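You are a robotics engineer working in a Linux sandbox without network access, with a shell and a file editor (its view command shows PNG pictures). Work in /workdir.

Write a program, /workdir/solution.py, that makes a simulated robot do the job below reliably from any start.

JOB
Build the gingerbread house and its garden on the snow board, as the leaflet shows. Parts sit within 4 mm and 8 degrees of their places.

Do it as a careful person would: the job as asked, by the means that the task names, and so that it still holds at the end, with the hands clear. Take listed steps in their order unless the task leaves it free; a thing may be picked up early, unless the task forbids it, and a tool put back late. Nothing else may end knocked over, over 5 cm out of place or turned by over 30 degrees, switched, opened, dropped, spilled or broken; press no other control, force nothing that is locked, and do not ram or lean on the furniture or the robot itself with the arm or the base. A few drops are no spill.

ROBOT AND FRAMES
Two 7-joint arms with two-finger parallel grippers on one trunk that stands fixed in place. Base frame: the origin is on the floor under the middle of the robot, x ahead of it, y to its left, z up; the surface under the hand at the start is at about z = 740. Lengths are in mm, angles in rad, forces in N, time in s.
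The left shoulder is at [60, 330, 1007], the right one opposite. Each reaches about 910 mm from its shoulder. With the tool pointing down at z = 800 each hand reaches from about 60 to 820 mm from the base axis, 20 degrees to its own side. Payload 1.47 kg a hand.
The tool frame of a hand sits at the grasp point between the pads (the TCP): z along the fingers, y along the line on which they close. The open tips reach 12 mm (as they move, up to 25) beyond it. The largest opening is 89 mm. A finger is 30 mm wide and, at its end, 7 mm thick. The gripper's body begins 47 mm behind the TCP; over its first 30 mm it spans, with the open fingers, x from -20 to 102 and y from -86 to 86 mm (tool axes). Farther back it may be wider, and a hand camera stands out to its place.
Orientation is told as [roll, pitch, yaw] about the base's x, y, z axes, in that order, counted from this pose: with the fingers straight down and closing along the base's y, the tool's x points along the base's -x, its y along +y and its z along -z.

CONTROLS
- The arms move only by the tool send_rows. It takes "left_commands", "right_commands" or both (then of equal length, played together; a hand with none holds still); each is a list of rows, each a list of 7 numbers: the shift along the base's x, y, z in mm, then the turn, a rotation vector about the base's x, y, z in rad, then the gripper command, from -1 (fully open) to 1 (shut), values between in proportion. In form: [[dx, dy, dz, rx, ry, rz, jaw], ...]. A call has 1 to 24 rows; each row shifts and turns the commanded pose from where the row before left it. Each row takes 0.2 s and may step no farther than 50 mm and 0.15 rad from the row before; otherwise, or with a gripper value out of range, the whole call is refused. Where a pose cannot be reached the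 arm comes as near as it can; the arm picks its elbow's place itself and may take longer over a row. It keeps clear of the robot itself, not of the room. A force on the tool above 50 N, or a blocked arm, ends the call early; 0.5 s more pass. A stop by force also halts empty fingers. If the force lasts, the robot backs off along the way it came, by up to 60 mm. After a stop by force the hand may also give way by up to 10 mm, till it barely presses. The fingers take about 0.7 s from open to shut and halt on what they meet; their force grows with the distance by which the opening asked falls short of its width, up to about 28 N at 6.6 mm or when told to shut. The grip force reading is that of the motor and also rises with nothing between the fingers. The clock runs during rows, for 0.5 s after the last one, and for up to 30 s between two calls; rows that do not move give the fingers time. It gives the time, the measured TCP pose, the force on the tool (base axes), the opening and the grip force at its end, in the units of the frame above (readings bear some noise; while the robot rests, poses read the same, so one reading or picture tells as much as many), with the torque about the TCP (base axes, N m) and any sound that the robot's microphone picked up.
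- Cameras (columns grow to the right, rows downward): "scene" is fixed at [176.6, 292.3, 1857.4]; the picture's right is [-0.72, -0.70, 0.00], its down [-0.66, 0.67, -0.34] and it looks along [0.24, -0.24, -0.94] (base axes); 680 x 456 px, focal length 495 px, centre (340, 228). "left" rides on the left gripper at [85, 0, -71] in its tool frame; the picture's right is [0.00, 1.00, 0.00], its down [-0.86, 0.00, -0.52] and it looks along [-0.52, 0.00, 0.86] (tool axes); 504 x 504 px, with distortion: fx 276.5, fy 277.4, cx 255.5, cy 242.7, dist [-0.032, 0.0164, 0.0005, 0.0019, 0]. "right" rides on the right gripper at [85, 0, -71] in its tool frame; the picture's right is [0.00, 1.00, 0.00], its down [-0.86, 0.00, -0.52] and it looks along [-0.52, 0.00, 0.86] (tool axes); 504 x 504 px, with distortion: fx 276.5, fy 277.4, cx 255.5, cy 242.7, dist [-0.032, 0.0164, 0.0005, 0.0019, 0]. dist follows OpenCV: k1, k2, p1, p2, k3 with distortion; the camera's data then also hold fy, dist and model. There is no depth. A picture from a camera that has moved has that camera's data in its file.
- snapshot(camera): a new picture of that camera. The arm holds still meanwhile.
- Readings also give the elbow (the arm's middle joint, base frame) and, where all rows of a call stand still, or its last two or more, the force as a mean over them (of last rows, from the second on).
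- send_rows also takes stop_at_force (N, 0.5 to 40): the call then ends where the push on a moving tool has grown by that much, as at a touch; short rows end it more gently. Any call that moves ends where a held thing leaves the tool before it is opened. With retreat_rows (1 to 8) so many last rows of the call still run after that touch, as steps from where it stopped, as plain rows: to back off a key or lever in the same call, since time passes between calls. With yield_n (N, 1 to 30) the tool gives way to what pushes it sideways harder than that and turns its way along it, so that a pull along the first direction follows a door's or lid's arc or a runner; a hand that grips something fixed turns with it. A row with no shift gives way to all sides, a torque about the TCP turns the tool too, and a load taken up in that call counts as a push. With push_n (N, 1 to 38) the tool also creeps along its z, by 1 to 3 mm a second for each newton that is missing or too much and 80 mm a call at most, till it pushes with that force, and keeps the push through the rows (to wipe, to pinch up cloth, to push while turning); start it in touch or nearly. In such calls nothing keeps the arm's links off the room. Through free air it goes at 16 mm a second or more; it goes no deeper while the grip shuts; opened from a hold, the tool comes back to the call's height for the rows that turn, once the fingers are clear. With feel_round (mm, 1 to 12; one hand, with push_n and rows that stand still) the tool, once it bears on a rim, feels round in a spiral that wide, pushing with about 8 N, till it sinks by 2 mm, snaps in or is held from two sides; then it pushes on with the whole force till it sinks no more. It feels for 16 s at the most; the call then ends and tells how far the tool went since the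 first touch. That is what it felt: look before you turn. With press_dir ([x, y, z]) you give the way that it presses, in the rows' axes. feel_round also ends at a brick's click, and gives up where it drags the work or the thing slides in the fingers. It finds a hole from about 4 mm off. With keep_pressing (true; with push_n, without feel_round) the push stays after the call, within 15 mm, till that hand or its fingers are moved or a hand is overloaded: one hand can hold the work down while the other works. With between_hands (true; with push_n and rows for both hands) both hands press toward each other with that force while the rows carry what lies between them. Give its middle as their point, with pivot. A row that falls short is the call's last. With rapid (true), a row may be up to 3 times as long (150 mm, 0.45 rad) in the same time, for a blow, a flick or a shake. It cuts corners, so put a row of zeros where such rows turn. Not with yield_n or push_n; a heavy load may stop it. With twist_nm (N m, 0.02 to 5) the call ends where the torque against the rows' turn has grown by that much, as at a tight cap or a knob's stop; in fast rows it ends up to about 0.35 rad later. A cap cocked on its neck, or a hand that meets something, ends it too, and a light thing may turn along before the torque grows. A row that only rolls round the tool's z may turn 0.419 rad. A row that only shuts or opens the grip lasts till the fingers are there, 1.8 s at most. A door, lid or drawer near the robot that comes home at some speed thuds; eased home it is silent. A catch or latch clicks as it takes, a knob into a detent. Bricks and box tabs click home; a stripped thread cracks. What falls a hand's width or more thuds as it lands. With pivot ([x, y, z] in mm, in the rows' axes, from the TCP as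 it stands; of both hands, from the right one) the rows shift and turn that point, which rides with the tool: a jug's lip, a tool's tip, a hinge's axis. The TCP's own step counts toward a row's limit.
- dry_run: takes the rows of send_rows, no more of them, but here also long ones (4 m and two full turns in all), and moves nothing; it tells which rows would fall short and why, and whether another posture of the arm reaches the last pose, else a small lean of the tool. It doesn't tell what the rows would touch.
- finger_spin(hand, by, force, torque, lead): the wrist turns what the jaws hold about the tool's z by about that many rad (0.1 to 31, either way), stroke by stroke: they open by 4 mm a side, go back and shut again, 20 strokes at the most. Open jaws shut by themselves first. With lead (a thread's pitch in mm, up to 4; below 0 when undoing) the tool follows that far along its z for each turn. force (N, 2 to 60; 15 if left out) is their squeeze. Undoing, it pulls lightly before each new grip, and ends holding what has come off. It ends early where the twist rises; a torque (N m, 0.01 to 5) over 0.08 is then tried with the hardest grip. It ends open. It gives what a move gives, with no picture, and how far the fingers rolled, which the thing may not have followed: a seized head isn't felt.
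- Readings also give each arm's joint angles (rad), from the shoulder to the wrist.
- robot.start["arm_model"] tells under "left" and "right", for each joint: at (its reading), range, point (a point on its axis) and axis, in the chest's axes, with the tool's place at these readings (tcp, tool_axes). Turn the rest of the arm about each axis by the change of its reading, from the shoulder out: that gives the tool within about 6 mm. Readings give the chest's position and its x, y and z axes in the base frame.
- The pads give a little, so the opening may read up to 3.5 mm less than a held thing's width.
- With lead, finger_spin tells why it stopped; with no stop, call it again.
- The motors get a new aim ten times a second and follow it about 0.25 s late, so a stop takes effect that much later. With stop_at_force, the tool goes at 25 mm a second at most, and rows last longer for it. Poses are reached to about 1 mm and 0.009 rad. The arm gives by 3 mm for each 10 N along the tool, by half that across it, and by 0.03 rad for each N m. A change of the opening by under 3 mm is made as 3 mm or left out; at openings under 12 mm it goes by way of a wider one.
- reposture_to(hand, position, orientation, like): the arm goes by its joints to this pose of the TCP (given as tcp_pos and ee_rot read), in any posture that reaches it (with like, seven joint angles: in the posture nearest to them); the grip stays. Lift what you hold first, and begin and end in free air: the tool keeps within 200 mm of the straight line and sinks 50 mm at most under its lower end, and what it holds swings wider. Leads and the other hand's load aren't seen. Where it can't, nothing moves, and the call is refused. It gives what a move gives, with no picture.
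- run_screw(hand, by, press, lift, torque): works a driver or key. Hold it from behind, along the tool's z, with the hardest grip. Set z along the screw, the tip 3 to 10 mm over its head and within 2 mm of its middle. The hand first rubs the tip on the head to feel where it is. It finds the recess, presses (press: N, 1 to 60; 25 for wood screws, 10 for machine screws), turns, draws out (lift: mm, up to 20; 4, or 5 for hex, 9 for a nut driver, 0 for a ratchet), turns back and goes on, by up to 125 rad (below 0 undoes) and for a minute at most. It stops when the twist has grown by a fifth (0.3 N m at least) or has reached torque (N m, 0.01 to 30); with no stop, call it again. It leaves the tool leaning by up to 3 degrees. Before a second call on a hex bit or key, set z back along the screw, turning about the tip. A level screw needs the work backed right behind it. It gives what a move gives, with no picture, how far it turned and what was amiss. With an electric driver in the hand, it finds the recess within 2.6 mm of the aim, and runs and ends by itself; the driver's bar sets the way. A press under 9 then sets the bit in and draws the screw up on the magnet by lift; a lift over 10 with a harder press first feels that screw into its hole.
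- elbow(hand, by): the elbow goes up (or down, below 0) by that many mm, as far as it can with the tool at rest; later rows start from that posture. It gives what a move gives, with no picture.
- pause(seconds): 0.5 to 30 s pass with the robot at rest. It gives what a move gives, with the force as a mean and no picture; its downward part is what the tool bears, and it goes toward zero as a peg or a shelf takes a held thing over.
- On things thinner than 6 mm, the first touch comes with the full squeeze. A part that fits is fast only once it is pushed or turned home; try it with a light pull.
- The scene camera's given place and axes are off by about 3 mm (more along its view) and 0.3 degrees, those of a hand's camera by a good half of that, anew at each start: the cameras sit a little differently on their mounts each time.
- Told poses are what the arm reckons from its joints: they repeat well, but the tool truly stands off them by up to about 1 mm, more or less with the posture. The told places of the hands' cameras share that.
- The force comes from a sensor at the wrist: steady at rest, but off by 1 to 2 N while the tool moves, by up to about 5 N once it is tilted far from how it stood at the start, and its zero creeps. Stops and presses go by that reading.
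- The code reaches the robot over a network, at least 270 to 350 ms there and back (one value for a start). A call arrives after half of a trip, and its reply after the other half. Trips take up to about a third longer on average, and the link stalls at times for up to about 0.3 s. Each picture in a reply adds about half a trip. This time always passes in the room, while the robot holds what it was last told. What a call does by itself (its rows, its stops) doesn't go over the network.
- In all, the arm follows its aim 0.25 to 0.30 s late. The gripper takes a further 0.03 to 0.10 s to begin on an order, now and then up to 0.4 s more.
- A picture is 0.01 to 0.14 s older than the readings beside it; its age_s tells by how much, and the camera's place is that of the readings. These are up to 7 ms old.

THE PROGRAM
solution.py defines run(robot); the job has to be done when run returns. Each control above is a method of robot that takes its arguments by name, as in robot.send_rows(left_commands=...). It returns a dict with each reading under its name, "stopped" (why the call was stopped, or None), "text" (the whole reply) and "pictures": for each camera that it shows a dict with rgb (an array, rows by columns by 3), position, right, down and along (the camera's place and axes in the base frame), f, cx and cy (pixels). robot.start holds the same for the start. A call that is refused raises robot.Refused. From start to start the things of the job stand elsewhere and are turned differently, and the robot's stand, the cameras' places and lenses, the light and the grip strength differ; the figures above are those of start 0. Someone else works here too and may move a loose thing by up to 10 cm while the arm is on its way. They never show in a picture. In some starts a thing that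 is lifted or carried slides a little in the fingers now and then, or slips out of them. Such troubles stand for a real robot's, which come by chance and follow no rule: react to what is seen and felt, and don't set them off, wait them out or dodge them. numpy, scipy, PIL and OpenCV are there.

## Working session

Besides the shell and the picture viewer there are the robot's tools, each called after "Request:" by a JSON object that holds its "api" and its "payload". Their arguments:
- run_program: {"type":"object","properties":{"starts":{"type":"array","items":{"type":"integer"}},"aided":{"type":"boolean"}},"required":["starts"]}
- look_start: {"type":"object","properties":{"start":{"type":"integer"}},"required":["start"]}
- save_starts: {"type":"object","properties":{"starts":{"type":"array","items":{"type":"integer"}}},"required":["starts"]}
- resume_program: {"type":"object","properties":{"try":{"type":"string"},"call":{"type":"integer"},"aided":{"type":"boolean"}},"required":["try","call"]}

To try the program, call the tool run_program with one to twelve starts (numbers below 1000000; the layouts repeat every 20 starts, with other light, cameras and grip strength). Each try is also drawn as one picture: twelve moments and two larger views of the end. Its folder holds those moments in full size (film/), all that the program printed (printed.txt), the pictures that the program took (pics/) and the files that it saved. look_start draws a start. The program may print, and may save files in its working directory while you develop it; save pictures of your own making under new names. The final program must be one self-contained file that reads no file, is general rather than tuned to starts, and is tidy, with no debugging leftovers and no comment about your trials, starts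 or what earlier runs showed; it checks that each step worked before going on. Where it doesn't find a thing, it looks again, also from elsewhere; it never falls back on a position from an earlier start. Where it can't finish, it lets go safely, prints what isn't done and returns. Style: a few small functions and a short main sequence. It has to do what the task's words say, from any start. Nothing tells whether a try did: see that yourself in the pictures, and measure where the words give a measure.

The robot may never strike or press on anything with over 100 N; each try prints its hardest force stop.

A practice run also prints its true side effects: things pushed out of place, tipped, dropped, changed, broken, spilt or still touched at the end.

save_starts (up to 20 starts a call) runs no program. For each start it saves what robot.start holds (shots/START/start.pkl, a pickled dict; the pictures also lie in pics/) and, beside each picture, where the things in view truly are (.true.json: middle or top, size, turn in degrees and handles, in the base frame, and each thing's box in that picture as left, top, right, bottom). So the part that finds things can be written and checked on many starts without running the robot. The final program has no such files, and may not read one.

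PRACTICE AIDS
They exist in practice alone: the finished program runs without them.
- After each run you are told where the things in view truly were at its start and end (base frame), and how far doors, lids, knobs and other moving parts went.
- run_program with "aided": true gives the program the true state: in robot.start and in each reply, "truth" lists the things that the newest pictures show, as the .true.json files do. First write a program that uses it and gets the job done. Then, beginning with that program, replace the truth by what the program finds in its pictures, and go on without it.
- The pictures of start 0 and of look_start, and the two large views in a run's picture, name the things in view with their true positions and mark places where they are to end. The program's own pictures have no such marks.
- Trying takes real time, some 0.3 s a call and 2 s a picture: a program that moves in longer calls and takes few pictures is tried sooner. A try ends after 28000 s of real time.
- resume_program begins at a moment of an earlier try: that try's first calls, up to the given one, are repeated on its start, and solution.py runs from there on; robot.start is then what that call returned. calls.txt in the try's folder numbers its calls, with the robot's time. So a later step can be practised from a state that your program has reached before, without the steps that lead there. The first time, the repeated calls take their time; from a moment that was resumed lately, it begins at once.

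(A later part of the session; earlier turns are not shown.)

```bash
cd /workdir; ls; wc -l src/*.py; cat src/a_geometry.py src/b_vision.py
```

```text
base.py
dev.py
ed.py
ev.py
geo.py
kin.py
lg.sh
m1.py
m2.py
m3.py
m4.py
make.py
old
pics
runs
rv.py
sheet.py
shots
solution.py
src
st.py
st2.py
st3.py
st4.py
st5.py
st6.py
start0
survey.py
t1.py
t10.py
t11.py
t12.py
t13.py
t14.py
t15.py
t16.py
t17.py
t18.py
t2.py
t3.py
t4.py
t5.py
t6.py
t7.py
t8.py
t9.py
tmp
  172 src/a_geometry.py
  253 src/b_vision.py
  168 src/c_arm.py
  183 src/d_things.py
  516 src/e_job.py
   80 src/f_dev.py
 1372 total
"""Builds the gingerbread house and its garden on the snow board, in the leaflet's order.

Poses are 4x4 matrices in the base frame (mm).  Every thing has a small solid model.  It is
first found by its colours and then measured by fitting its outline to a hand camera's picture.
"""
from contextlib import suppress

import cv2
import numpy as np
from scipy.spatial.transform import Rotation

# ---------------------------------------------------------------- poses

inv = np.linalg.inv
DOWN = np.diag([-1.0, 1.0, -1.0, 1.0])


def at(x=0.0, y=0.0, z=0.0, roll=0.0, pitch=0.0, yaw=0.0):
    """A pose from a place and three angles in degrees."""
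    pose = np.eye(4)
    pose[:3, :3] = Rotation.from_euler("xyz", [roll, pitch, yaw], degrees=True).as_matrix()
    pose[:3, 3] = x, y, z
    return pose


def from_vector(v):
    """A pose from a shift and a rotation vector."""
    pose = np.eye(4)
    pose[:3, :3], pose[:3, 3] = cv2.Rodrigues(np.array(v[3:], float))[0], v[:3]
    return pose


def between(a, b):
    """The shift and the rotation vector, in base axes, that lead from pose a to pose b."""
    turn = Rotation.from_matrix(b[:3, :3] @ a[:3, :3].T).as_rotvec()
    return np.r_[b[:3, 3] - a[:3, 3], turn]


def apart(a, b):
    """How far two poses differ, in mm and in degrees."""
    v = between(a, b)
    return np.linalg.norm(v[:3]), np.degrees(np.linalg.norm(v[3:]))


def carry(pose, points):
    return np.asarray(points, float) @ pose[:3, :3].T + pose[:3, 3]


def lifted(pose, height):
    return at(z=height) @ pose


def heading(pose):
    return np.degrees(np.arctan2(pose[1, 0], pose[0, 0]))


def level(pose, z):
    """The same place and heading, standing upright at height z."""
    return at(*pose[:2, 3], z, yaw=heading(pose))


# ---------------------------------------------------------------- solid models

class Solid:
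    """A union of prisms of one colour: its faces, points along its edges and points all over it."""

    def __init__(self, colour, *prisms, spacing=2.0):
        self.colour, self.faces, edges = colour, [], []
        for rings, low, high, frame in prisms:
            caps = [[carry(frame, np.c_[r, np.full(len(r), h)]) for r in rings] for h in (low, high)]
            self.faces += caps if high > low else caps[:1]
            for a, b in zip(*caps):
                a2, b2 = np.roll(a, -1, 0), np.roll(b, -1, 0)
                edges += zip(a, a2)
                if high > low:
                    edges += [*zip(b, b2), *zip(a, b)]
                    self.faces += [[np.array(quad)] for quad in zip(a, a2, b2, b)]
        points, tangents = [], []
        for a, b in edges:
            length = np.linalg.norm(b - a)
            count = max(1, int(length / spacing))
            points += [a + (b - a) * (i + 0.5) / count for i in range(count)]
            tangents += [(b - a) / length] * count
        self.points, self.tangents = np.array(points), np.array(tangents)
        self.middle = (self.points.min(0) + self.points.max(0)) / 2
        shrink = np.random.default_rng(0).uniform(0, 0.9, (len(points), 1)) ** 0.3
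        self.inside = self.middle + (self.points - self.middle) * shrink


def rectangle(width, depth, x=0.0, y=0.0):
    return np.array([[-1, -1], [1, -1], [1, 1], [-1, 1]]) * [width / 2, depth / 2] + [x, y]


def circle(radius, x=0.0, y=0.0, sides=16):
    angles = np.arange(sides) * 2 * np.pi / sides
    return np.c_[np.cos(angles), np.sin(angles)] * radius + [x, y]


def slab(rings, low, high, frame=at()):
    return rings, low, high, frame


def box(x0, y0, z0, x1, y1, z1):
    return slab([rectangle(x1 - x0, y1 - y0, (x0 + x1) / 2, (y0 + y1) / 2)], z0, z1)


def plate(colour, half):
    """A standing biscuit from the right half of its outline: x along it, y through it, z up."""
    half = np.array(half, float)
    other = half[::-1][half[::-1, 0] > 0] * [-1, 1]
    return Solid(colour, slab([np.r_[half, other]], -3, 3, at(roll=90)))


def ball(colour, radius=11.0):
    heights = np.sin(np.radians(np.arange(7.5, 90, 15))) * radius
    return Solid(colour, *(slab([circle(np.sqrt(radius ** 2 - h ** 2))], -h, h) for h in heights), spacing=4)


TABLE_Z, BOARD_Z, RACK_Z = 740.0, 760.0, 758.0

GABLE = plate("ginger", [(58, 0), (60, 2), (60, 74.5), (49.3, 85), (47, 82), (47, 41), (39, 41), (39, 82),
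                         (36.5, 85), (36.5, 98), (31, 103.5), (35, 109), (35.5, 115), (30, 120.5),
                         (25, 120), (19.5, 115), (0, 134.5)])
WALL = plate("ginger", [(38.7, 0), (41.2, 2.5), (41.2, 30), (48.8, 30), (48.8, 2.5), (51.3, 0), (62, 0), (62, 60)])
DOOR = plate("chocolate", [(14, 0), (16, 2), (16, 44), (14.8, 50.1), (11.3, 55.3), (6.1, 58.8), (0, 60)])
LOWER_TREE = plate("green", [(21.8, 0), (21.8, 13), (28.8, 13), (18, 32), (22.5, 32), (12, 55), (6.3, 55),
                             (3.8, 52.5), (3.8, 33.5)])
UPPER_TREE = plate("green", [(3.8, 21), (3.8, 3), (6.3, 0), (28.8, 0), (18.5, 19), (22.5, 19), (12.5, 39.5),
                             (15.5, 39.5), (0, 68)])
FENCE = plate("wood", [(30, 0), (32, 2), (32, 36), (24, 44), (16, 36), (8, 44), (0, 36)])
ROOF = Solid("ginger", slab([rectangle(140, 100), *(rectangle(11, 17.5, x, 13.5) for x in (-45, 45))], 0, 6))
KNOB = Solid("pink", slab([circle(9, 0, 4.5)], 6, 22))
CANE = Solid("striped", slab([circle(6)], -65, 65, at(pitch=90)))
STICK = Solid("white", slab([circle(2.5)], -43, -12), slab([circle(1.7)], -44, -43))
HOLE = Solid("black", slab([circle(3.3)], 0, 0))
CUTS = [circle(3.3, -27, -80, 8), circle(3.3, 27, -80, 8),
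        *(rectangle(length, 7.6, x, y) for length, x, y in [(121.2, 0, -22), (121.2, 0, 68), (33.2, 0, -35), (45.2, -113, -22),
                                                            (45.2, 113, -22), (65.2, -85, -82), (65.2, 85, -82)])]
OPENINGS = Solid("black", slab(CUTS, 0, 0))
BOARD = Solid("snow", slab([rectangle(296, 200, 0, -2), *CUTS], 0, 0))
BOARD_SIDES = Solid("not gold", box(-148, -102, -12.5, 148, 98, 0))
GARDEN_RACK = Solid("wood", box(-100, -80, -18, 100, 80, 0), spacing=4)
WALL_RACK = Solid("baked", box(-75, -76, -18, 75, 76, 0), spacing=4)
LEAFLET = Solid("white", slab([rectangle(420, 297, 0, 148.5)], 0, 0, at(roll=62)), spacing=4)
DRAWINGS = carry(at(roll=62), [(x + dx, y + dy, 0) for x, y in [(-145, 45), (-20, 55), (126, 55), (-145, 135), (-45, 135),
                                                                (55, 135), (155, 135), (53, 228), (160, 228)]
                               for dx, dy in circle(12, sides=6)])
PAD = np.array([(15.7, -22), (15.7, 11), (14.4, 12.3), (-14.4, 12.3), (-15.7, 11), (-15.7, -22)])
OPEN_PADS = Solid("black", *(slab([PAD], y, y + 6.8, at(roll=90)) for y in (-52, 45.2)), spacing=1)


def fingertip(width):
    """How far the fingers reach beyond the tool point at this opening."""
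    return np.sqrt(55 ** 2 - (width / 2 - 8.9) ** 2) - 29.7


def hand_boxes(width):
    """The hand in tool axes as boxes (low corner, high corner): pads, links, body, camera and wrist."""
    y, z = width / 2, fingertip(width)
    finger = np.array([(-15.7, y, z - 35, 15.7, y + 7, z), (-9, y, z - 45, 9, y + 12.5, z - 7),
                       (-15, y, -50, 15, y + 22, z - 40), (-13, y, -75, 13, y + 49, z - 60)])
    mirrored = finger[:, [0, 4, 2, 3, 1, 5]] * [1, -1, 1, 1, -1, 1]
    body = [(-24, -50, -60, 24, 50, -46), (-37, -50, -150, 37, 50, -58), (-60, -20, -115, -37, 20, -80),
            (72, -24, -97, 110, 24, -62), (-55, -55, -300, 55, 55, -150)]
    return np.array([row for pair in zip(finger, mirrored) for row in pair] + body)


CORNERS = [(x, y, z) for x in (0, 3) for y in (1, 4) for z in (2, 5)]


def hand_solid(width, first=0):
    return Solid("black", *(box(*corners) for corners in hand_boxes(width)[first:-2]), spacing=500)

# ---------------------------------------------------------------- pictures

HUES = {"blue": (-0.14, 0.09), "neutral": (0.02, -0.01), "ginger": (0.44, -0.42), "wood": (0.19, -0.44),
        "green": (-0.45, -0.65), "red": (0.87, -0.09), "yellow": (0.07, -0.88), "pink": (0.28, 0.07)}


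def ramp(value, low, high):
    return np.clip((value - low) / (high - low), 0, 1)


def colour_maps(rgb):
    """For each material, how much each pixel looks like it (0 to 1)."""
    smooth = cv2.GaussianBlur(rgb, (0, 0), 0.7) + 6
    red, blue = (np.log(smooth[..., i] / smooth[..., 1]) for i in (0, 2))
    gaps = np.array([np.hypot(red - r, blue - b) for r, b in HUES.values()])
    odds = np.exp((gaps.min(0) - gaps) / 0.035)
    value, pale = smooth.max(2), smooth.min(2)
    maps = dict(zip(HUES, odds / odds.sum(0) * ramp(value, 25, 45)))
    maps["white"] = maps["neutral"] * ramp(value, 85, 125)
    maps["black"] = ramp(value, 85, 50) * ramp(np.abs(red - blue), 0.35, 0.2)
    maps["snow"] = maps["white"] * ramp(pale / cv2.dilate(pale, np.ones((11, 11))), 0.65, 0.87)
    maps["not gold"] = 1 - maps["yellow"]
    maps["striped"] = maps["white"] + maps["red"] + maps["pink"]
    maps["chocolate"] = ramp(red, 0.12, 0.22) * ramp(value, 135, 105) * ramp(red + blue, -0.2, -0.08)
    maps["baked"] = maps["ginger"] + maps["wood"]
    maps["rosy"] = maps["red"] + maps["pink"]
    maps["printed"] = maps["baked"] + maps["rosy"]
    return {name: m.astype(np.float32) for name, m in maps.items()}


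def sample(image, uv):
    """The image's values at pixel places; 0 outside of it."""
    flat = np.asarray(uv, np.float32).reshape(len(uv), -1, 2)
    values = cv2.remap(image, flat[..., 0], flat[..., 1], cv2.INTER_LINEAR)
    return values.reshape(np.shape(uv)[:-1] + image.shape[2:])


class View:
    """A picture without distortion, with its camera's pose and its colour maps."""

    def __init__(self, picture, gains, pose):
        f, self.pose = picture["f"], pose
        self.lens = np.array([[f, 0, picture["cx"]], [0, picture.get("fy", f), picture["cy"]], [0, 0, 1]])
        rgb = (picture["rgb"] * gains).astype(np.float32)
        grid = cv2.initUndistortRectifyMap(self.lens, np.array(picture.get("dist", [0.0] * 5), float), None,
                                           self.lens, rgb.shape[1::-1], cv2.CV_32FC1)
        self.rgb = cv2.remap(rgb, *grid, cv2.INTER_CUBIC, borderMode=cv2.BORDER_REPLICATE).clip(0, 255)
        self.maps = colour_maps(self.rgb)

    def project(self, points):
        seen = carry(inv(self.pose), points) @ self.lens.T
        return seen[..., :2] / np.maximum(seen[..., 2:], 1.0)

    def cover(self, bodies, scale=1):
        """A mask of the pixels that the (solid, pose) pairs fill."""
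        mask = np.zeros(np.array(self.rgb.shape[:2]) * scale, np.uint8)
        for solid, pose in bodies:
            to_camera = inv(self.pose) @ pose
            for face in solid.faces:
                rings = [carry(to_camera, ring) @ self.lens.T for ring in face]
                if rings[0][:, 2].min() > 5:
                    corners = [((r[:, :2] / r[:, 2:] + 0.5) * scale - 0.5) * 16 for r in rings]
                    cv2.fillPoly(mask, [c.round().astype(np.int32) for c in corners], 1, shift=4)
        return mask.astype(np.float32)

    def hidden_by(self, bodies):
        return cv2.dilate(self.cover(bodies), np.ones((7, 7)))


def outline(view, solid, pose, hidden, floor=0.0):
    """A solid's colour, its edge points on the visible outline, and their outward normals in the picture."""
    points = carry(pose, solid.points)
    uv = view.project(points)
    along = view.project(points + 0.5 * solid.tangents @ pose[:3, :3].T) - uv
    length = np.linalg.norm(along, axis=1, keepdims=True) + 1e-9
    normals = along[:, ::-1] * [1, -1] / length
    filled = view.cover([(solid, pose)], 3)
    inward = np.subtract(*(sample(filled, (uv + s * normals) * 3 + 1) for s in (-0.9, 0.9)))
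    keep = (uv > 8).all(1) & (uv < np.array(view.rgb.shape[1::-1]) - 9).all(1) & (points[:, 2] > floor)
    keep &= (np.abs(inward) > 0.8) & (length[:, 0] > 0.05) & (sample(hidden, uv) == 0)
    return solid.colour, points[keep], (normals * np.sign(inward)[:, None])[keep]


def edge_offsets(view, colour, uv, normals, reach):
    """How far along each normal the colour ends, and whether it clearly does.  Close by, any edge will do."""
    steps = np.arange(-reach - 3, reach + 3.1, 0.5)
    line = uv[:, None] + normals[:, None] * steps[:, None]
    kernel = np.array([[1, 1, 1, 1, 1, 0, 0, 0, -1, -1, -1, -1, -1]], np.float32) / 5
    drop = cv2.filter2D(sample(view.maps[colour], line), -1, kernel)[:, 6:-6]
    if reach <= 3:
        change = cv2.filter2D(np.log(sample(view.rgb, line) + 8), -1, kernel)[:, 6:-6]
        drop = np.maximum(drop, 0.8 * np.tanh(2.5 * np.linalg.norm(change, axis=2)))
    best = np.argmax(drop - 0.25 * np.abs(steps[6:-6]) / max(reach, 6), axis=1)
    offsets, span = steps[6:-6][best], np.arange(-2.5, 2.6, 0.5)
    clear = drop[np.arange(len(uv)), best] > 0.4
    for _ in range(2):
        rgb = sample(view.rgb, uv[:, None] + normals[:, None] * (offsets[:, None] + span)[..., None])
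        contrast = rgb[:, 0] - rgb[:, -1]
        share = ((rgb - rgb[:, -1:]) * contrast[:, None]).sum(2) / ((contrast ** 2).sum(1)[:, None] + 1)
        offsets = offsets + np.clip((share[:, 1:-1].sum(1) + 0.5) * 0.5 - 2.5, -1, 1)
    return offsets, clear & (np.linalg.norm(contrast, axis=1) > 10)


def fit(view, outlines, frame, slack, reach=10, squash=0.0):
    """The rigid motion that brings outlines onto a picture's edges, and the share of them that it confirms.

    slack holds how far they may be off along (mm) and about (degrees) the axes of frame,
    and squash by what part they may have given along its y.
    """
    outlines = [o for o in outlines if len(o[1])]
    slack = np.r_[slack[:3], np.radians(slack[3:]), squash, 0.3] + 1e-9
    state = np.zeros(8)  # the shift, the turn, the squash, and how much blur widens the outline

    def pixels(points, state):
        return view.project(carry(frame @ from_vector(state[:6]) @ np.diag([1, 1 + state[6], 1, 1]) @ inv(frame), points))

    for span in (reach, reach, max(3, reach // 2), 3, 2):
        rows, offsets = [np.zeros((0, 8))], [[]]
        for colour, points, normals in outlines:
            uv = pixels(points, state)
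            found, clear = edge_offsets(view, colour, uv, normals, span)
            slopes = [((pixels(points, state + d) - uv) * normals).sum(1) / 1e-4 for d in np.eye(7, 8) * 1e-4]
            rows.append(np.c_[np.transpose(slopes), np.ones(len(uv))][clear])
            offsets.append(found[clear] - state[7])
        rows, offsets, step = np.vstack(rows) * slack, np.concatenate(offsets), np.zeros(8)
        for width in np.geomspace(span, max(0.35, span / 8), 8):
            weights = 0.15 / width ** 2 / (1 + ((offsets - rows @ step) / width) ** 2) ** 2
            step = np.linalg.solve(rows.T * weights @ rows + np.eye(8), rows.T * weights @ offsets - state / slack)
        state += step * slack
    fit.state, fit.total, fit.outlines = state, sum(len(o[1]) for o in outlines), [(c, pixels(p, state), n) for c, p, n in outlines]  # DEV
    confirmed = (np.abs(offsets - rows @ step) < 1).sum()
    return frame @ from_vector(state[:6]) @ inv(frame), confirmed / max(sum(len(o[1]) for o in outlines), 30)


def foot_shift(view, solid, pose, foot, shifts, hidden):
    """Which of the shifts puts a solid's lowest edges where the snow begins, and how clearly they show there.

    A white stick is told from the snow by its shade, a plate from its own shadow by its colour.
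    """
    top, channels = (1, [-2, 0, 2.5]) if solid.colour not in ("white", "black") else (15, [0, 0, 1])
    _, points, normals = outline(view, solid, pose, view.hidden_by([view.hand]))
    heights = carry(inv(foot), points)[:, 2:]
    points, normals, heights = (values[heights[:, 0] < top] for values in (points, normals, heights))
    sides = (np.abs(normals[:, 0]) > 0.8) & (top > 1)
    if sides.all():
        return np.zeros(3), 0.0
    uv = view.project(points + shifts[:, None] * (1 - heights / 44))
    light = np.log(cv2.GaussianBlur(view.rgb, (0, 0), 0.6) + 8) @ np.float32(channels)
    rise = np.tanh(2 * (sample(light, uv + 1.2 * normals) - sample(light, uv - 1.2 * normals))) * (1 - sample(hidden, uv))
    clarity = rise[:, ~sides].mean(1).clip(0) * (np.abs(rise[:, sides]).sum(1) + 0.01) / (sides.sum() + 0.01)
    spread = (shifts ** 2).sum(1)
    index = np.argmax(clarity / (1 + spread / spread.max()))
    foot_shift.uv = uv[index]  # DEV
    return shifts[index], np.sqrt(clarity[index])


def white_balance(rgb):
    """The gains that make the palest pixels grey."""
    pale = rgb.min(2)
    white = rgb[pale >= np.percentile(pale, 92)].mean(0)
    return white.mean() / white


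def told_pose(picture):
    axes = np.array([picture["right"], picture["down"], picture["along"]]).T
    return from_vector(np.r_[picture["position"], Rotation.from_matrix(axes).as_rotvec()])


def camera_mount(view, tool):
    """The camera's pose in tool axes, from where its picture shows the open pads, and the share of them that shows."""
    hidden = view.hidden_by([(hand_solid(89, first=2), tool)])
    motion, share = fit(view, [outline(view, OPEN_PADS, tool, hidden)], view.pose, [2, 2, 3, 0, 0, 0.2], reach=14)
    return inv(motion @ tool) @ view.pose, share


def placed(places, points):
    """A thing's points at many places, each given as x, y, z, roll, pitch and yaw."""
    turns = Rotation.from_euler("xyz", places[:, 3:], degrees=True).as_matrix()
    return points @ turns.transpose(0, 2, 1) + places[:, None, :3]


def cells(points):
    """Where points lie on the 2 mm grid of a relief."""
    return (points[..., :2] + [0, 700]) / 2


class Search:
    """Seeks a thing by its colours, among places at which its plan can be.

    marks holds points of the plan by colour, and maps, for each view, where those colours are.
    The plan's origin is at a fixed height, or else the body's points rest on a relief, tilted as sway allows.
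    """

    def __init__(self, views, maps, marks, height, body, relief, sway):
        self.views, self.maps, self.marks, self.random = views, maps, marks, np.random.default_rng(0)
        self.height, self.body, self.relief, self.sway = height, body, relief, np.array(sway)

    def likeness(self, places):
        """How well each view shows the marks at each place."""
        points = {colour: placed(places, marks) for colour, marks in self.marks.items()}
        return np.array([np.prod([sample(maps[c], view.project(p)).mean(1) + 0.02 for c, p in points.items()], 0)
                         for view, maps in zip(self.views, self.maps)]) ** (1 / len(points))

    def lowness(self, places):
        """Lets places down onto the relief; tells how low they have come."""
        if self.sway.any():
            points = placed(places, self.body)
            places[:, 2] += (sample(self.relief, cells(points)) - points[..., 2]).max(1)
        return self.height - places[:, 2]

    def merit(self, places):
        return np.exp(self.lowness(places) / 500) * pooled(self.likeness(places))

    def guesses(self, view, chance, points, count=6000):
        """Places that put one of the points on a pixel of its colour."""
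        rows, columns = np.nonzero(chance >= min(0.5, chance.max()))
        rays = self.random.choice(np.c_[columns, rows, np.ones(len(rows))], count) @ inv(view.lens).T @ view.pose[:3, :3].T
        places, upset = np.zeros((count, 6)), self.random.random((count, 1)) ** 3
        places[:, 2:] = np.c_[self.height + 60 * self.sway.any() * upset,
                              self.random.uniform(-1, 1, (count, 3)) * np.c_[85 * self.sway * upset ** 0.5, [180] * count]]
        marks = placed(places, self.random.choice(points, (count, 1)))[:, 0]
        spots = view.pose[:3, 3] + rays * ((marks[:, 2] - view.pose[2, 3]) / np.minimum(rays[:, 2], -0.01))[:, None]
        places[:, :2] = (spots - marks)[:, :2]
        return places

    def climb(self, places, merit, steps):
        """Improves places by ever smaller random steps; gives them with the best first."""
        for scale in np.geomspace(1, 0.03, 20):
            trials = places[:, None] + self.random.normal(0, scale, (len(places), 10, 6)) * steps * (np.arange(10) > 0)[:, None]
            scores = merit(trials.reshape(-1, 6)).reshape(-1, 10)
            places = trials[np.arange(len(places)), scores.argmax(1)]
        return places[np.argsort(-scores.max(1))]

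    def run(self, near, radius):
        """A few different likely places within a radius, each also as it would settle."""
        places = [self.guesses(view, maps[colour], points) for view, maps in zip(self.views, self.maps)
                  for colour, points in self.marks.items() if colour != "blue"]
        places = np.vstack([[*near, self.height, 0, 0, 0], *(p[np.hypot(*(p[:, :2] - near).T) < radius][:2000] for p in places)])
        places = places[np.argsort(-self.merit(places))[:60]]
        places = np.vstack([places, *(places[:15] + [0, 0, 0, 0, 0, yaw] for yaw in (90, 180, 270))])
        size, likely = np.ptp(self.marks["blue"], axis=0).max() / 7, []
        for place in self.climb(places, self.merit, [size, size, 0, *(15 * self.sway), 17]):
            if len(likely) < 5 and all(max(apart(at(*place), at(*other))) > 25 for other in likely):
                likely.append(place)
        if not self.sway.any():
            return likely
        return [*self.climb(np.array(likely), self.lowness, [0, 0, 0, *(8 * self.sway), 0]), *likely]


def pooled(scores):
    """One score from those of several views, of which some may not show the thing."""
    return 0.4 * np.max(scores, 0) + 0.6 * np.mean(scores, 0)
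```

```bash
cd /workdir; cat src/c_arm.py src/d_things.py
```

```text
# ---------------------------------------------------------------- the arms

TRAVEL_Z, WRIST = 1040.0, 247.0
JAW_WIDTHS, JAW_COMMANDS = [0, 7.9, 22, 44.8, 66.8, 88.7], [0.975, 0.8, 0.5, 0, -0.5, -1]


class Failure(Exception):
    """A step did not work."""


class Arm:
    """One arm with its hand and camera: what it reads, where it can reach, and its moves."""

    def __init__(self, robot, side):
        self.robot, self.side, self.sign = robot, side, 1 if side == "left" else -1
        start, model = robot.start, robot.start["arm_model"][side]
        chest, self.tool = at(*start["chest position"]), at(*model["tcp"])
        chest[:3, :3], self.tool[:3, :3] = np.transpose(start["chest axes"]), np.transpose(model["tool_axes"])
        self.tool = chest @ self.tool
        self.points, self.axes = carry(chest, model["point"]), model["axis"] @ chest[:3, :3].T
        self.zero, self.limits = np.array(model["at"]), np.transpose(model["range"])
        self.read(start)
        self.jaw, self.gains, self.trust = -1.0, 1.0, 0.0
        self.mount = inv(self.pose) @ told_pose(start["pictures"][side])

    def read(self, reply):
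        self.pose = at(*reply[self.side + "_tcp_pos"], *np.degrees(reply[self.side + "_ee_rot"])) @ DOWN
        self.joints = np.array(reply[self.side + "_joint angles"])
        self.width, self.pinch = reply[self.side + "_gripper_width"], reply[self.side + "_gripper_force"]
        self.reply = reply  # DEV

    @property
    def holds(self):
        return self.pinch > 1.2 and self.width > 3

    def force(self): return np.array(self.reply[self.side + "_contact_force"])  # DEV
    def calibrate(self, picture):
        self.gains = white_balance(picture["rgb"])
        mount, share = camera_mount(View(picture, self.gains, self.pose @ self.mount), self.pose)
        if share > self.trust:
            self.mount, self.trust = mount, share

    def look(self):
        self.read(self.robot.pause(seconds=0.5))
        picture = self.robot.snapshot(camera=self.side)["pictures"][self.side]
        if self.width > 88:
            self.calibrate(picture)
        view = View(picture, self.gains, self.pose @ self.mount)
        view.hand = hand_solid(self.width), self.pose
        view.pic, view.gains, view.width = STATE["pic"], self.gains, self.width  # DEV
        return view

    def forward(self, joints):
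        """The tool's pose at these joint angles, and how it moves with each of them."""
        pose, points, axes = np.eye(4), [], []
        for point, axis, angle in zip(self.points, self.axes, joints - self.zero):
            points.append(carry(pose, point))
            axes.append(pose[:3, :3] @ axis)
            turn = from_vector(np.r_[point, axis * angle])
            turn[:3, 3] -= turn[:3, :3] @ point
            pose = pose @ turn
        pose = pose @ self.tool
        return pose, np.c_[np.cross(axes, pose[:3, 3] - points), axes].T

    def posture(self, tool):
        """Joint angles that reach a pose with the elbow up, and their strain (infinite out of reach)."""
        x, y = (tool[:3, 3] - self.points[0])[:2]
        joints = np.array([np.arctan2(y, x) * self.axes[0, 2], 0.3, 0, 1.8, 0, 0.9, 0])
        scale, pull = np.array([0.005] * 3 + [1] * 3), np.array([0, 0, 2, 0, 1, 0, 0]) * 1e-3
        joints[6] = between(self.forward(joints)[0], tool)[5] * np.sign(self.forward(joints)[1][5, 6])
        for _ in range(30):
            pose, slopes = self.forward(joints)
            error, slopes = between(pose, tool) * scale, slopes * scale[:, None]
            step = np.linalg.solve(slopes.T @ slopes + np.diag(pull + 2e-3), slopes.T @ error - pull * joints)
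            joints += step / max(1, np.abs(step).max() / 0.5)
            if np.abs(step).max() < 0.004:
                break
        joints[6] = (joints[6] + np.pi) % (2 * np.pi) - np.pi
        margins = np.r_[joints - self.limits[0], self.limits[1] - joints, joints[3] - 0.75]
        if np.abs(error).max() > 0.012 or margins.min() < 0:
            return joints, np.inf
        awkward = joints[2] ** 2 + joints[4] ** 2 + joints[0] ** 2 + 5 * np.exp(-abs(joints[5]) / 0.2)
        across = -self.sign * carry(tool, [0, 0, -WRIST])[1]
        return joints, np.exp(-margins / 0.15).sum() + 0.1 * awkward + np.exp((across - 260) / 30)

    def ceiling(self, pose):
        """How high the tool can go over this place, turned as it is."""
        wrist = carry(pose, [0, 0, -WRIST]) - self.points[0]
        return pose[2, 3] - wrist[2] + np.sqrt(max(0.0, 615 ** 2 - (np.hypot(*wrist[:2]) - 76) ** 2))

    def rows(self, path, step):
        rows = []
        for a, b in zip([self.pose, *path], path):
            change = between(a, b)
            count = int(np.ceil(max(np.linalg.norm(change[:3]) / step, np.linalg.norm(change[3:]) / 0.14, 1)))
            rows += [[*map(float, change / count), self.jaw]] * count
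        return rows

    def send(self, rows, **options):
        """Plays rows; tells why they were stopped, if they were."""
        for first in range(0, len(rows), 24):
            reply = self.robot.send_rows(**{self.side + "_commands": rows[first:first + 24]}, **options)
            self.read(reply)
            if reply["stopped"]:
                return reply["stopped"]

    def move(self, *path, step=45):
        stopped = self.send(self.rows(path, step) + [[0, 0, 0, 0, 0, 0, self.jaw]] * 2)
        gap, angle = apart(self.pose, path[-1])
        if stopped or gap > 5 or angle > 3:
            raise Failure(stopped or f"the {self.side} arm fell short by {gap:.0f} mm and {angle:.0f} degrees")

    def feel(self, goal, step=5, force=2, **options):
        """Moves till the hand touches something; tells whether it did."""
        stopped = self.send(self.rows([goal], step), stop_at_force=force, **options)
        if stopped and "force" not in stopped:
            raise Failure(stopped)
        return bool(stopped)

    def set_width(self, *widths):
        for width in widths:
            self.jaw = float(np.interp(width, JAW_WIDTHS, JAW_COMMANDS))
            self.send([[0, 0, 0, 0, 0, 0, self.jaw]])

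    def grip(self, width, force):
        """Closes on a thing of this width, no further than that force needs; tells whether it holds it."""
        for more in (0.8, 1.5, 2.2):
            self.set_width(width + 4, width - more - force / 4.2)
            log(f"   grip {more} width {self.width} force {self.pinch}")  # DEV
            if self.pinch > 0.7 * force:
                break
        return self.pinch > 0.4 * force and abs(self.width - width) < 2.5

    def route(self, goal, joints):
        """A way up, across and down to a pose, along which the hand turns as the joints allow."""
        path, count = [], int(2 + min(16, np.abs(joints - self.joints).max() / 0.25))
        for s in np.linspace(0, 1, count):
            pose = self.forward(self.joints + s * (joints - self.joints))[0] if 0 < s < 1 else (goal if s else self.pose).copy()
            pose[:3, 3] = self.pose[:3, 3] + s * (goal - self.pose)[:3, 3]
            path.append(lifted(pose, max(0.0, min(TRAVEL_Z, self.ceiling(pose)) - pose[2, 3])))
        return [*path, goal]

    def travel(self, goal):
        if np.hypot(*(goal - self.pose)[:2, 3]) < 30 and apart(self.pose, goal)[1] < 20:
            return self.move(goal)
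        joints, strain = self.posture(goal)
        path = self.route(goal, joints)
        legs = [[*map(float, between(a, b)), self.jaw] for a, b in zip([self.pose, *path], path)]
        verdict = self.robot.dry_run(**{self.side + "_commands": legs})["text"]
        if "fall short" not in verdict:
            return self.move(*path)
        log("   dry run:", verdict, self.joints, joints)  # DEV
        with suppress(Failure):
            self.move(path[0])
        angles = Rotation.from_matrix((goal @ DOWN)[:3, :3]).as_euler("xyz")
        try:
            self.read(self.robot.reposture_to(hand=self.side, position=path[-2][:3, 3].tolist(),
                                              orientation=angles.tolist(), like=joints.tolist()))
        except self.robot.Refused as refusal:
            raise Failure(f"the {self.side} arm finds no way there") from refusal
        self.move(goal)

    def park(self):
        homes = [at(300, 520 * self.sign, 1100, yaw=yaw * self.sign) @ DOWN for yaw in range(70, 370, 30)]
        if apart(self.pose, homes[0])[0] > 20:
            self.travel(min(homes, key=lambda home: abs(self.posture(home)[0][6] - self.joints[6])))


# ---------------------------------------------------------------- the things of the job

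# How far a thing may be from its known pose: mm along and degrees about three axes.
LOOSE, TUMBLED, CLOSE = [8, 8, 0.6, 0.2, 0.2, 5], [5, 5, 3, 4, 4, 5], [1.5, 1.5, 0.6, 0.2, 0.2, 0.6]
IN_SLOT, ON_BOARD, IN_HAND = [1, 0.7, 0.5, 1.5, 0.5, 0.5], [2, 2, 3, 3, 3, 3], [3, 0.1, 3, 1, 6, 2]


class Thing:
    """A thing with its pose relative to its base: the board, a rack, an arm, or None for the table.

    signs holds, by colour, further points of it that help to tell it from other things.
    """

    def __init__(self, name, solids, local, base=None, **signs):
        self.name, self.solids, self.local, self.base, self.signs = name, solids, local, base, signs
        self.found, self.sway = base is not None, (0, 0)
        self.points = np.vstack([solid.points for solid in solids])

    @property
    def pose(self):
        return self.local if self.base is None else self.base.pose @ self.local

    @property
    def middle(self):
        return carry(self.pose, self.solids[0].middle)

    @property
    def slack(self):
        return LOOSE

    def put(self, pose, base):
        self.base, self.local = base, pose if base is None else inv(base.pose) @ pose


class Part(Thing):
    """A thing to be built in.

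    It may stand at any of goals on the board.  Unless that is in a slot or hole of the board, it
    goes in against its own z, by depth, if it is within play.  lying is its pose on the table.
    There low_grips take it so that it can be built in, or at least be stood up at one of stands,
    and turning_grips so that it can be laid anew.  freedom tells whether it can come to lie rolled and pitched.
    """

    def __init__(self, name, solids, local, base, goals, lying, grips, low_grips=None, turning_grips=None,
                 depth=0, play=(2.5, 2.5), freedom=(1, 1), **signs):
        super().__init__(name, solids, local, base, **signs)
        self.goals, self.lying, self.depth, self.play, self.freedom = goals, lying, depth, play, freedom
        self.grips, self.low_grips, self.turning_grips = grips, low_grips or [], turning_grips or grips
        self.home, self.stands, self.grip = (base, local), [], None

    @property
    def slack(self):
        return TUMBLED if self.sway[0] and self.pose[2, :3] @ self.lying[2, :3] < 0.999 else LOOSE

    def lose(self):
        """Forgets all but where it was last."""
        self.put(at(*self.middle[:2]) @ self.lying, None)
        self.found, self.sway = False, self.freedom


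class Grip:
    """A way to hold a part: the opening, the force, the fingertips' pose in its frame, and how much less it is liked."""

    def __init__(self, width, force, tips, drawback=0.0):
        self.width, self.force, self.drawback = width, force, drawback
        self.tool = tips @ DOWN @ at(z=-fingertip(width))
        self.opening = max(28, width + 14)


class Seat:
    """A part's goal on a base, and the way into it.  Offsets count from the rim, where the part's tip enters.

    A plate goes into a slot with one corner ahead, a little inside of the slot's end on that side.
    """

    def __init__(self, part, base, goal):
        points = carry(goal, part.points)
        bottom = points[:, 2].min()
        self.base, self.goal, self.in_hole, self.misses = base, goal, base is not None and bottom < -5, []
        self.depth, self.play, self.side, self.lean, end = part.depth, part.play, 0, at(), goal
        self.doubt = 2 + 1.5 * np.array(part.play)
        if self.in_hole:
            foot = points[points[:, 2] < bottom + 3]
            (x, y, _), half = (foot.min(0) + foot.max(0)) / 2, np.ptp(foot[:, 0]) / 2
            self.depth = -bottom
            if half < 5:
                self.play, self.doubt, end = (0.7, 0.7), (3.5, 2.2), level(goal, bottom)
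                self.beside = 0, -np.copysign(11, goal[1, 1])
            else:
                self.play, self.doubt, self.beside, self.side = (20, 0.6), (30, 2.8), (0, -8), 1 if x > -1 else -1
                self.lean = at(x=-3.5 * self.side, pitch=self.side * np.degrees(3 / half))
                end = at(x + self.side * half, y, bottom)
        self.tip, self.rim = inv(goal) @ end, end @ at(z=self.depth)

    def next_aim(self):
        """The likeliest offset of the opening, given where it was missed and how surely."""
        spots = np.mgrid[-8:8.1:0.25, -8:8.1:0.25].transpose(1, 2, 0)
        chance = (1 + ((spots / self.doubt) ** 2).sum(2)) ** -3

        def hits(aim):
            return np.exp(-(((spots - aim) / self.play) ** 4).sum(2))

        for *miss, certainty in self.misses:
            chance *= 1 - certainty * hits(miss)
        return spots.reshape(-1, 2)[cv2.filter2D(chance, -1, hits(0), borderType=cv2.BORDER_CONSTANT).argmax()]

    def world(self, pose):
        return pose if self.base is None else self.base.pose @ pose

    def pose(self, x=0.0, y=0.0, z=0.0):
        return self.world(self.rim @ at(x, y, z) @ self.lean @ inv(self.tip))

    def offset(self, pose):
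        return (inv(self.world(self.rim)) @ pose @ self.tip)[:3, 3] - self.lean[:3, 3]

    def shifted(self, pose, *shift):
        rim = self.world(self.rim)
        return rim @ at(*shift) @ inv(rim) @ pose


def face_grips(height):
    return [Grip(6, 18, at(z=height, pitch=lean, yaw=yaw), abs(lean) / 100) for yaw in (0, 180) for lean in (0, -20, 20)]


def edge_grips(width, force, out, leans):
    return [Grip(width, force, at(0, side * out * np.sign(lean), 17.5 + 15.7 * np.sin(np.radians(abs(lean))),
                                  pitch=lean, yaw=90 * side), 0.3 * rank)
            for side in (-1, 1) for rank, lean in enumerate(leans)]


def corner_grips(width, force, spot, inset, yaws, leans):
    """Grips on a lying part, at a spot of it that lies inset from the pads' lowest corner."""
    return [Grip(width, force, spot @ at(pitch=lean, yaw=yaw) @ at(x=(inset - 15.7) * np.sign(lean), z=-inset),
                 abs(lean - leans[0]) / 50 + abs(np.sin(np.radians(yaw)))) for yaw in yaws for lean in leans]


def both_ways(pose):
    return [pose, pose @ at(yaw=180)]


def parts_in_order(wall_rack, garden_rack):
    """The parts as the leaflet lists them; the board's x points right and its y to the back."""
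    def racked(name, solid, rack, x, y, goal, grips, width, spot, depth=0):
        force, spot = min(16, grips[0].force), spot @ at(pitch=-90, yaw=-90)
        part = Part(name, [solid], at(x, y, -11), rack, both_ways(goal), at(z=TABLE_Z + 3, roll=90), grips,
                    corner_grips(width, force, spot, 2.1, [0], (52, 44)),
                    corner_grips(width, force, spot, 2.1, (0, 180), (35, -35)), depth)
        if solid is WALL:
            part.stands = [at(x, -82, 50, yaw=yaw) @ at(30, pitch=-90) for x in (-85, 85) for yaw in (0, 180)]
        return part

    def roof(side):
        goal = at(0, 23, 122.5, yaw=90 * side) @ at(roll=45) @ at(y=-47.5)
        grips = [Grip(18, 6.5, at(0, 4.5, 8.5, yaw=yaw), yaw % 180 / 60) for yaw in (0, 90, 180, 270)]
        return Part("roof panel", [ROOF, KNOB], at(z=TABLE_Z), None, [goal], at(z=TABLE_Z), grips,
                    depth=12, play=(1.2, 2.5), pink=KNOB.inside)

    def lollipop(colour, x):
        lying, hold = at(z=TABLE_Z + 11, pitch=78), (22, 17, at(pitch=-78), 6.6)
        part = Part(colour + " lollipop", [ball(colour), STICK], lying, None,
                    [at(x, -80, 32, yaw=yaw) for yaw in range(0, 360, 15)], lying, [], corner_grips(*hold, [0], (52, 43)),
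                    corner_grips(*hold, (0, 25, -25, 180, 155, 205), (0, 20, -20)), freedom=(0, 1), white=STICK.inside)
        part.lose()
        return part

    return [
        *(racked("gable", GABLE, wall_rack, 0, y, at(0, row, -12), face_grips(98), 73, at(z=92))
          for y, row in ((57, 68), (19, -22))),
        *(racked("side wall", WALL, wall_rack, 0, y, at(x, 23, 0, yaw=90), face_grips(34), 60, at(z=30, pitch=90), 73)
          for y, x in ((-19, 43), (-57, -43))),
        racked("door", DOOR, garden_rack, -55, -20, at(0, -35, -12), edge_grips(32, 20, 8.5, (-25, -32, 40)), 32, at(z=35)),
        roof(-1), roof(1),
        Part("candy stick", [CANE], at(z=758), None, both_ways(at(0, 23, 131, yaw=90)), at(z=TABLE_Z + 6),
             [Grip(12, 11, at(z=-3.5, yaw=yaw)) for yaw in (0, 180)], freedom=(0, 1), rosy=CANE.inside),
        *(racked("lower tree", LOWER_TREE, garden_rack, 50, y, at(x, -22, -12), face_grips(26), 45, at(z=32))
          for x, y in ((-113, -60), (113, -20))),
        *(racked("upper tree", UPPER_TREE, garden_rack, 50, y, at(x, -22, 1, yaw=90), face_grips(46), 31, at(z=39.5), 42)
          for x, y in ((-113, 20), (113, 60))),
        *(racked("fence", FENCE, garden_rack, -55, y, at(x, -82, -12), edge_grips(64, 13, 0, (0, -15, 35)), 64, at(z=31))
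          for x, y in ((-85, 20), (85, 60))),
        lollipop("red", -27), lollipop("yellow", 27)]
```

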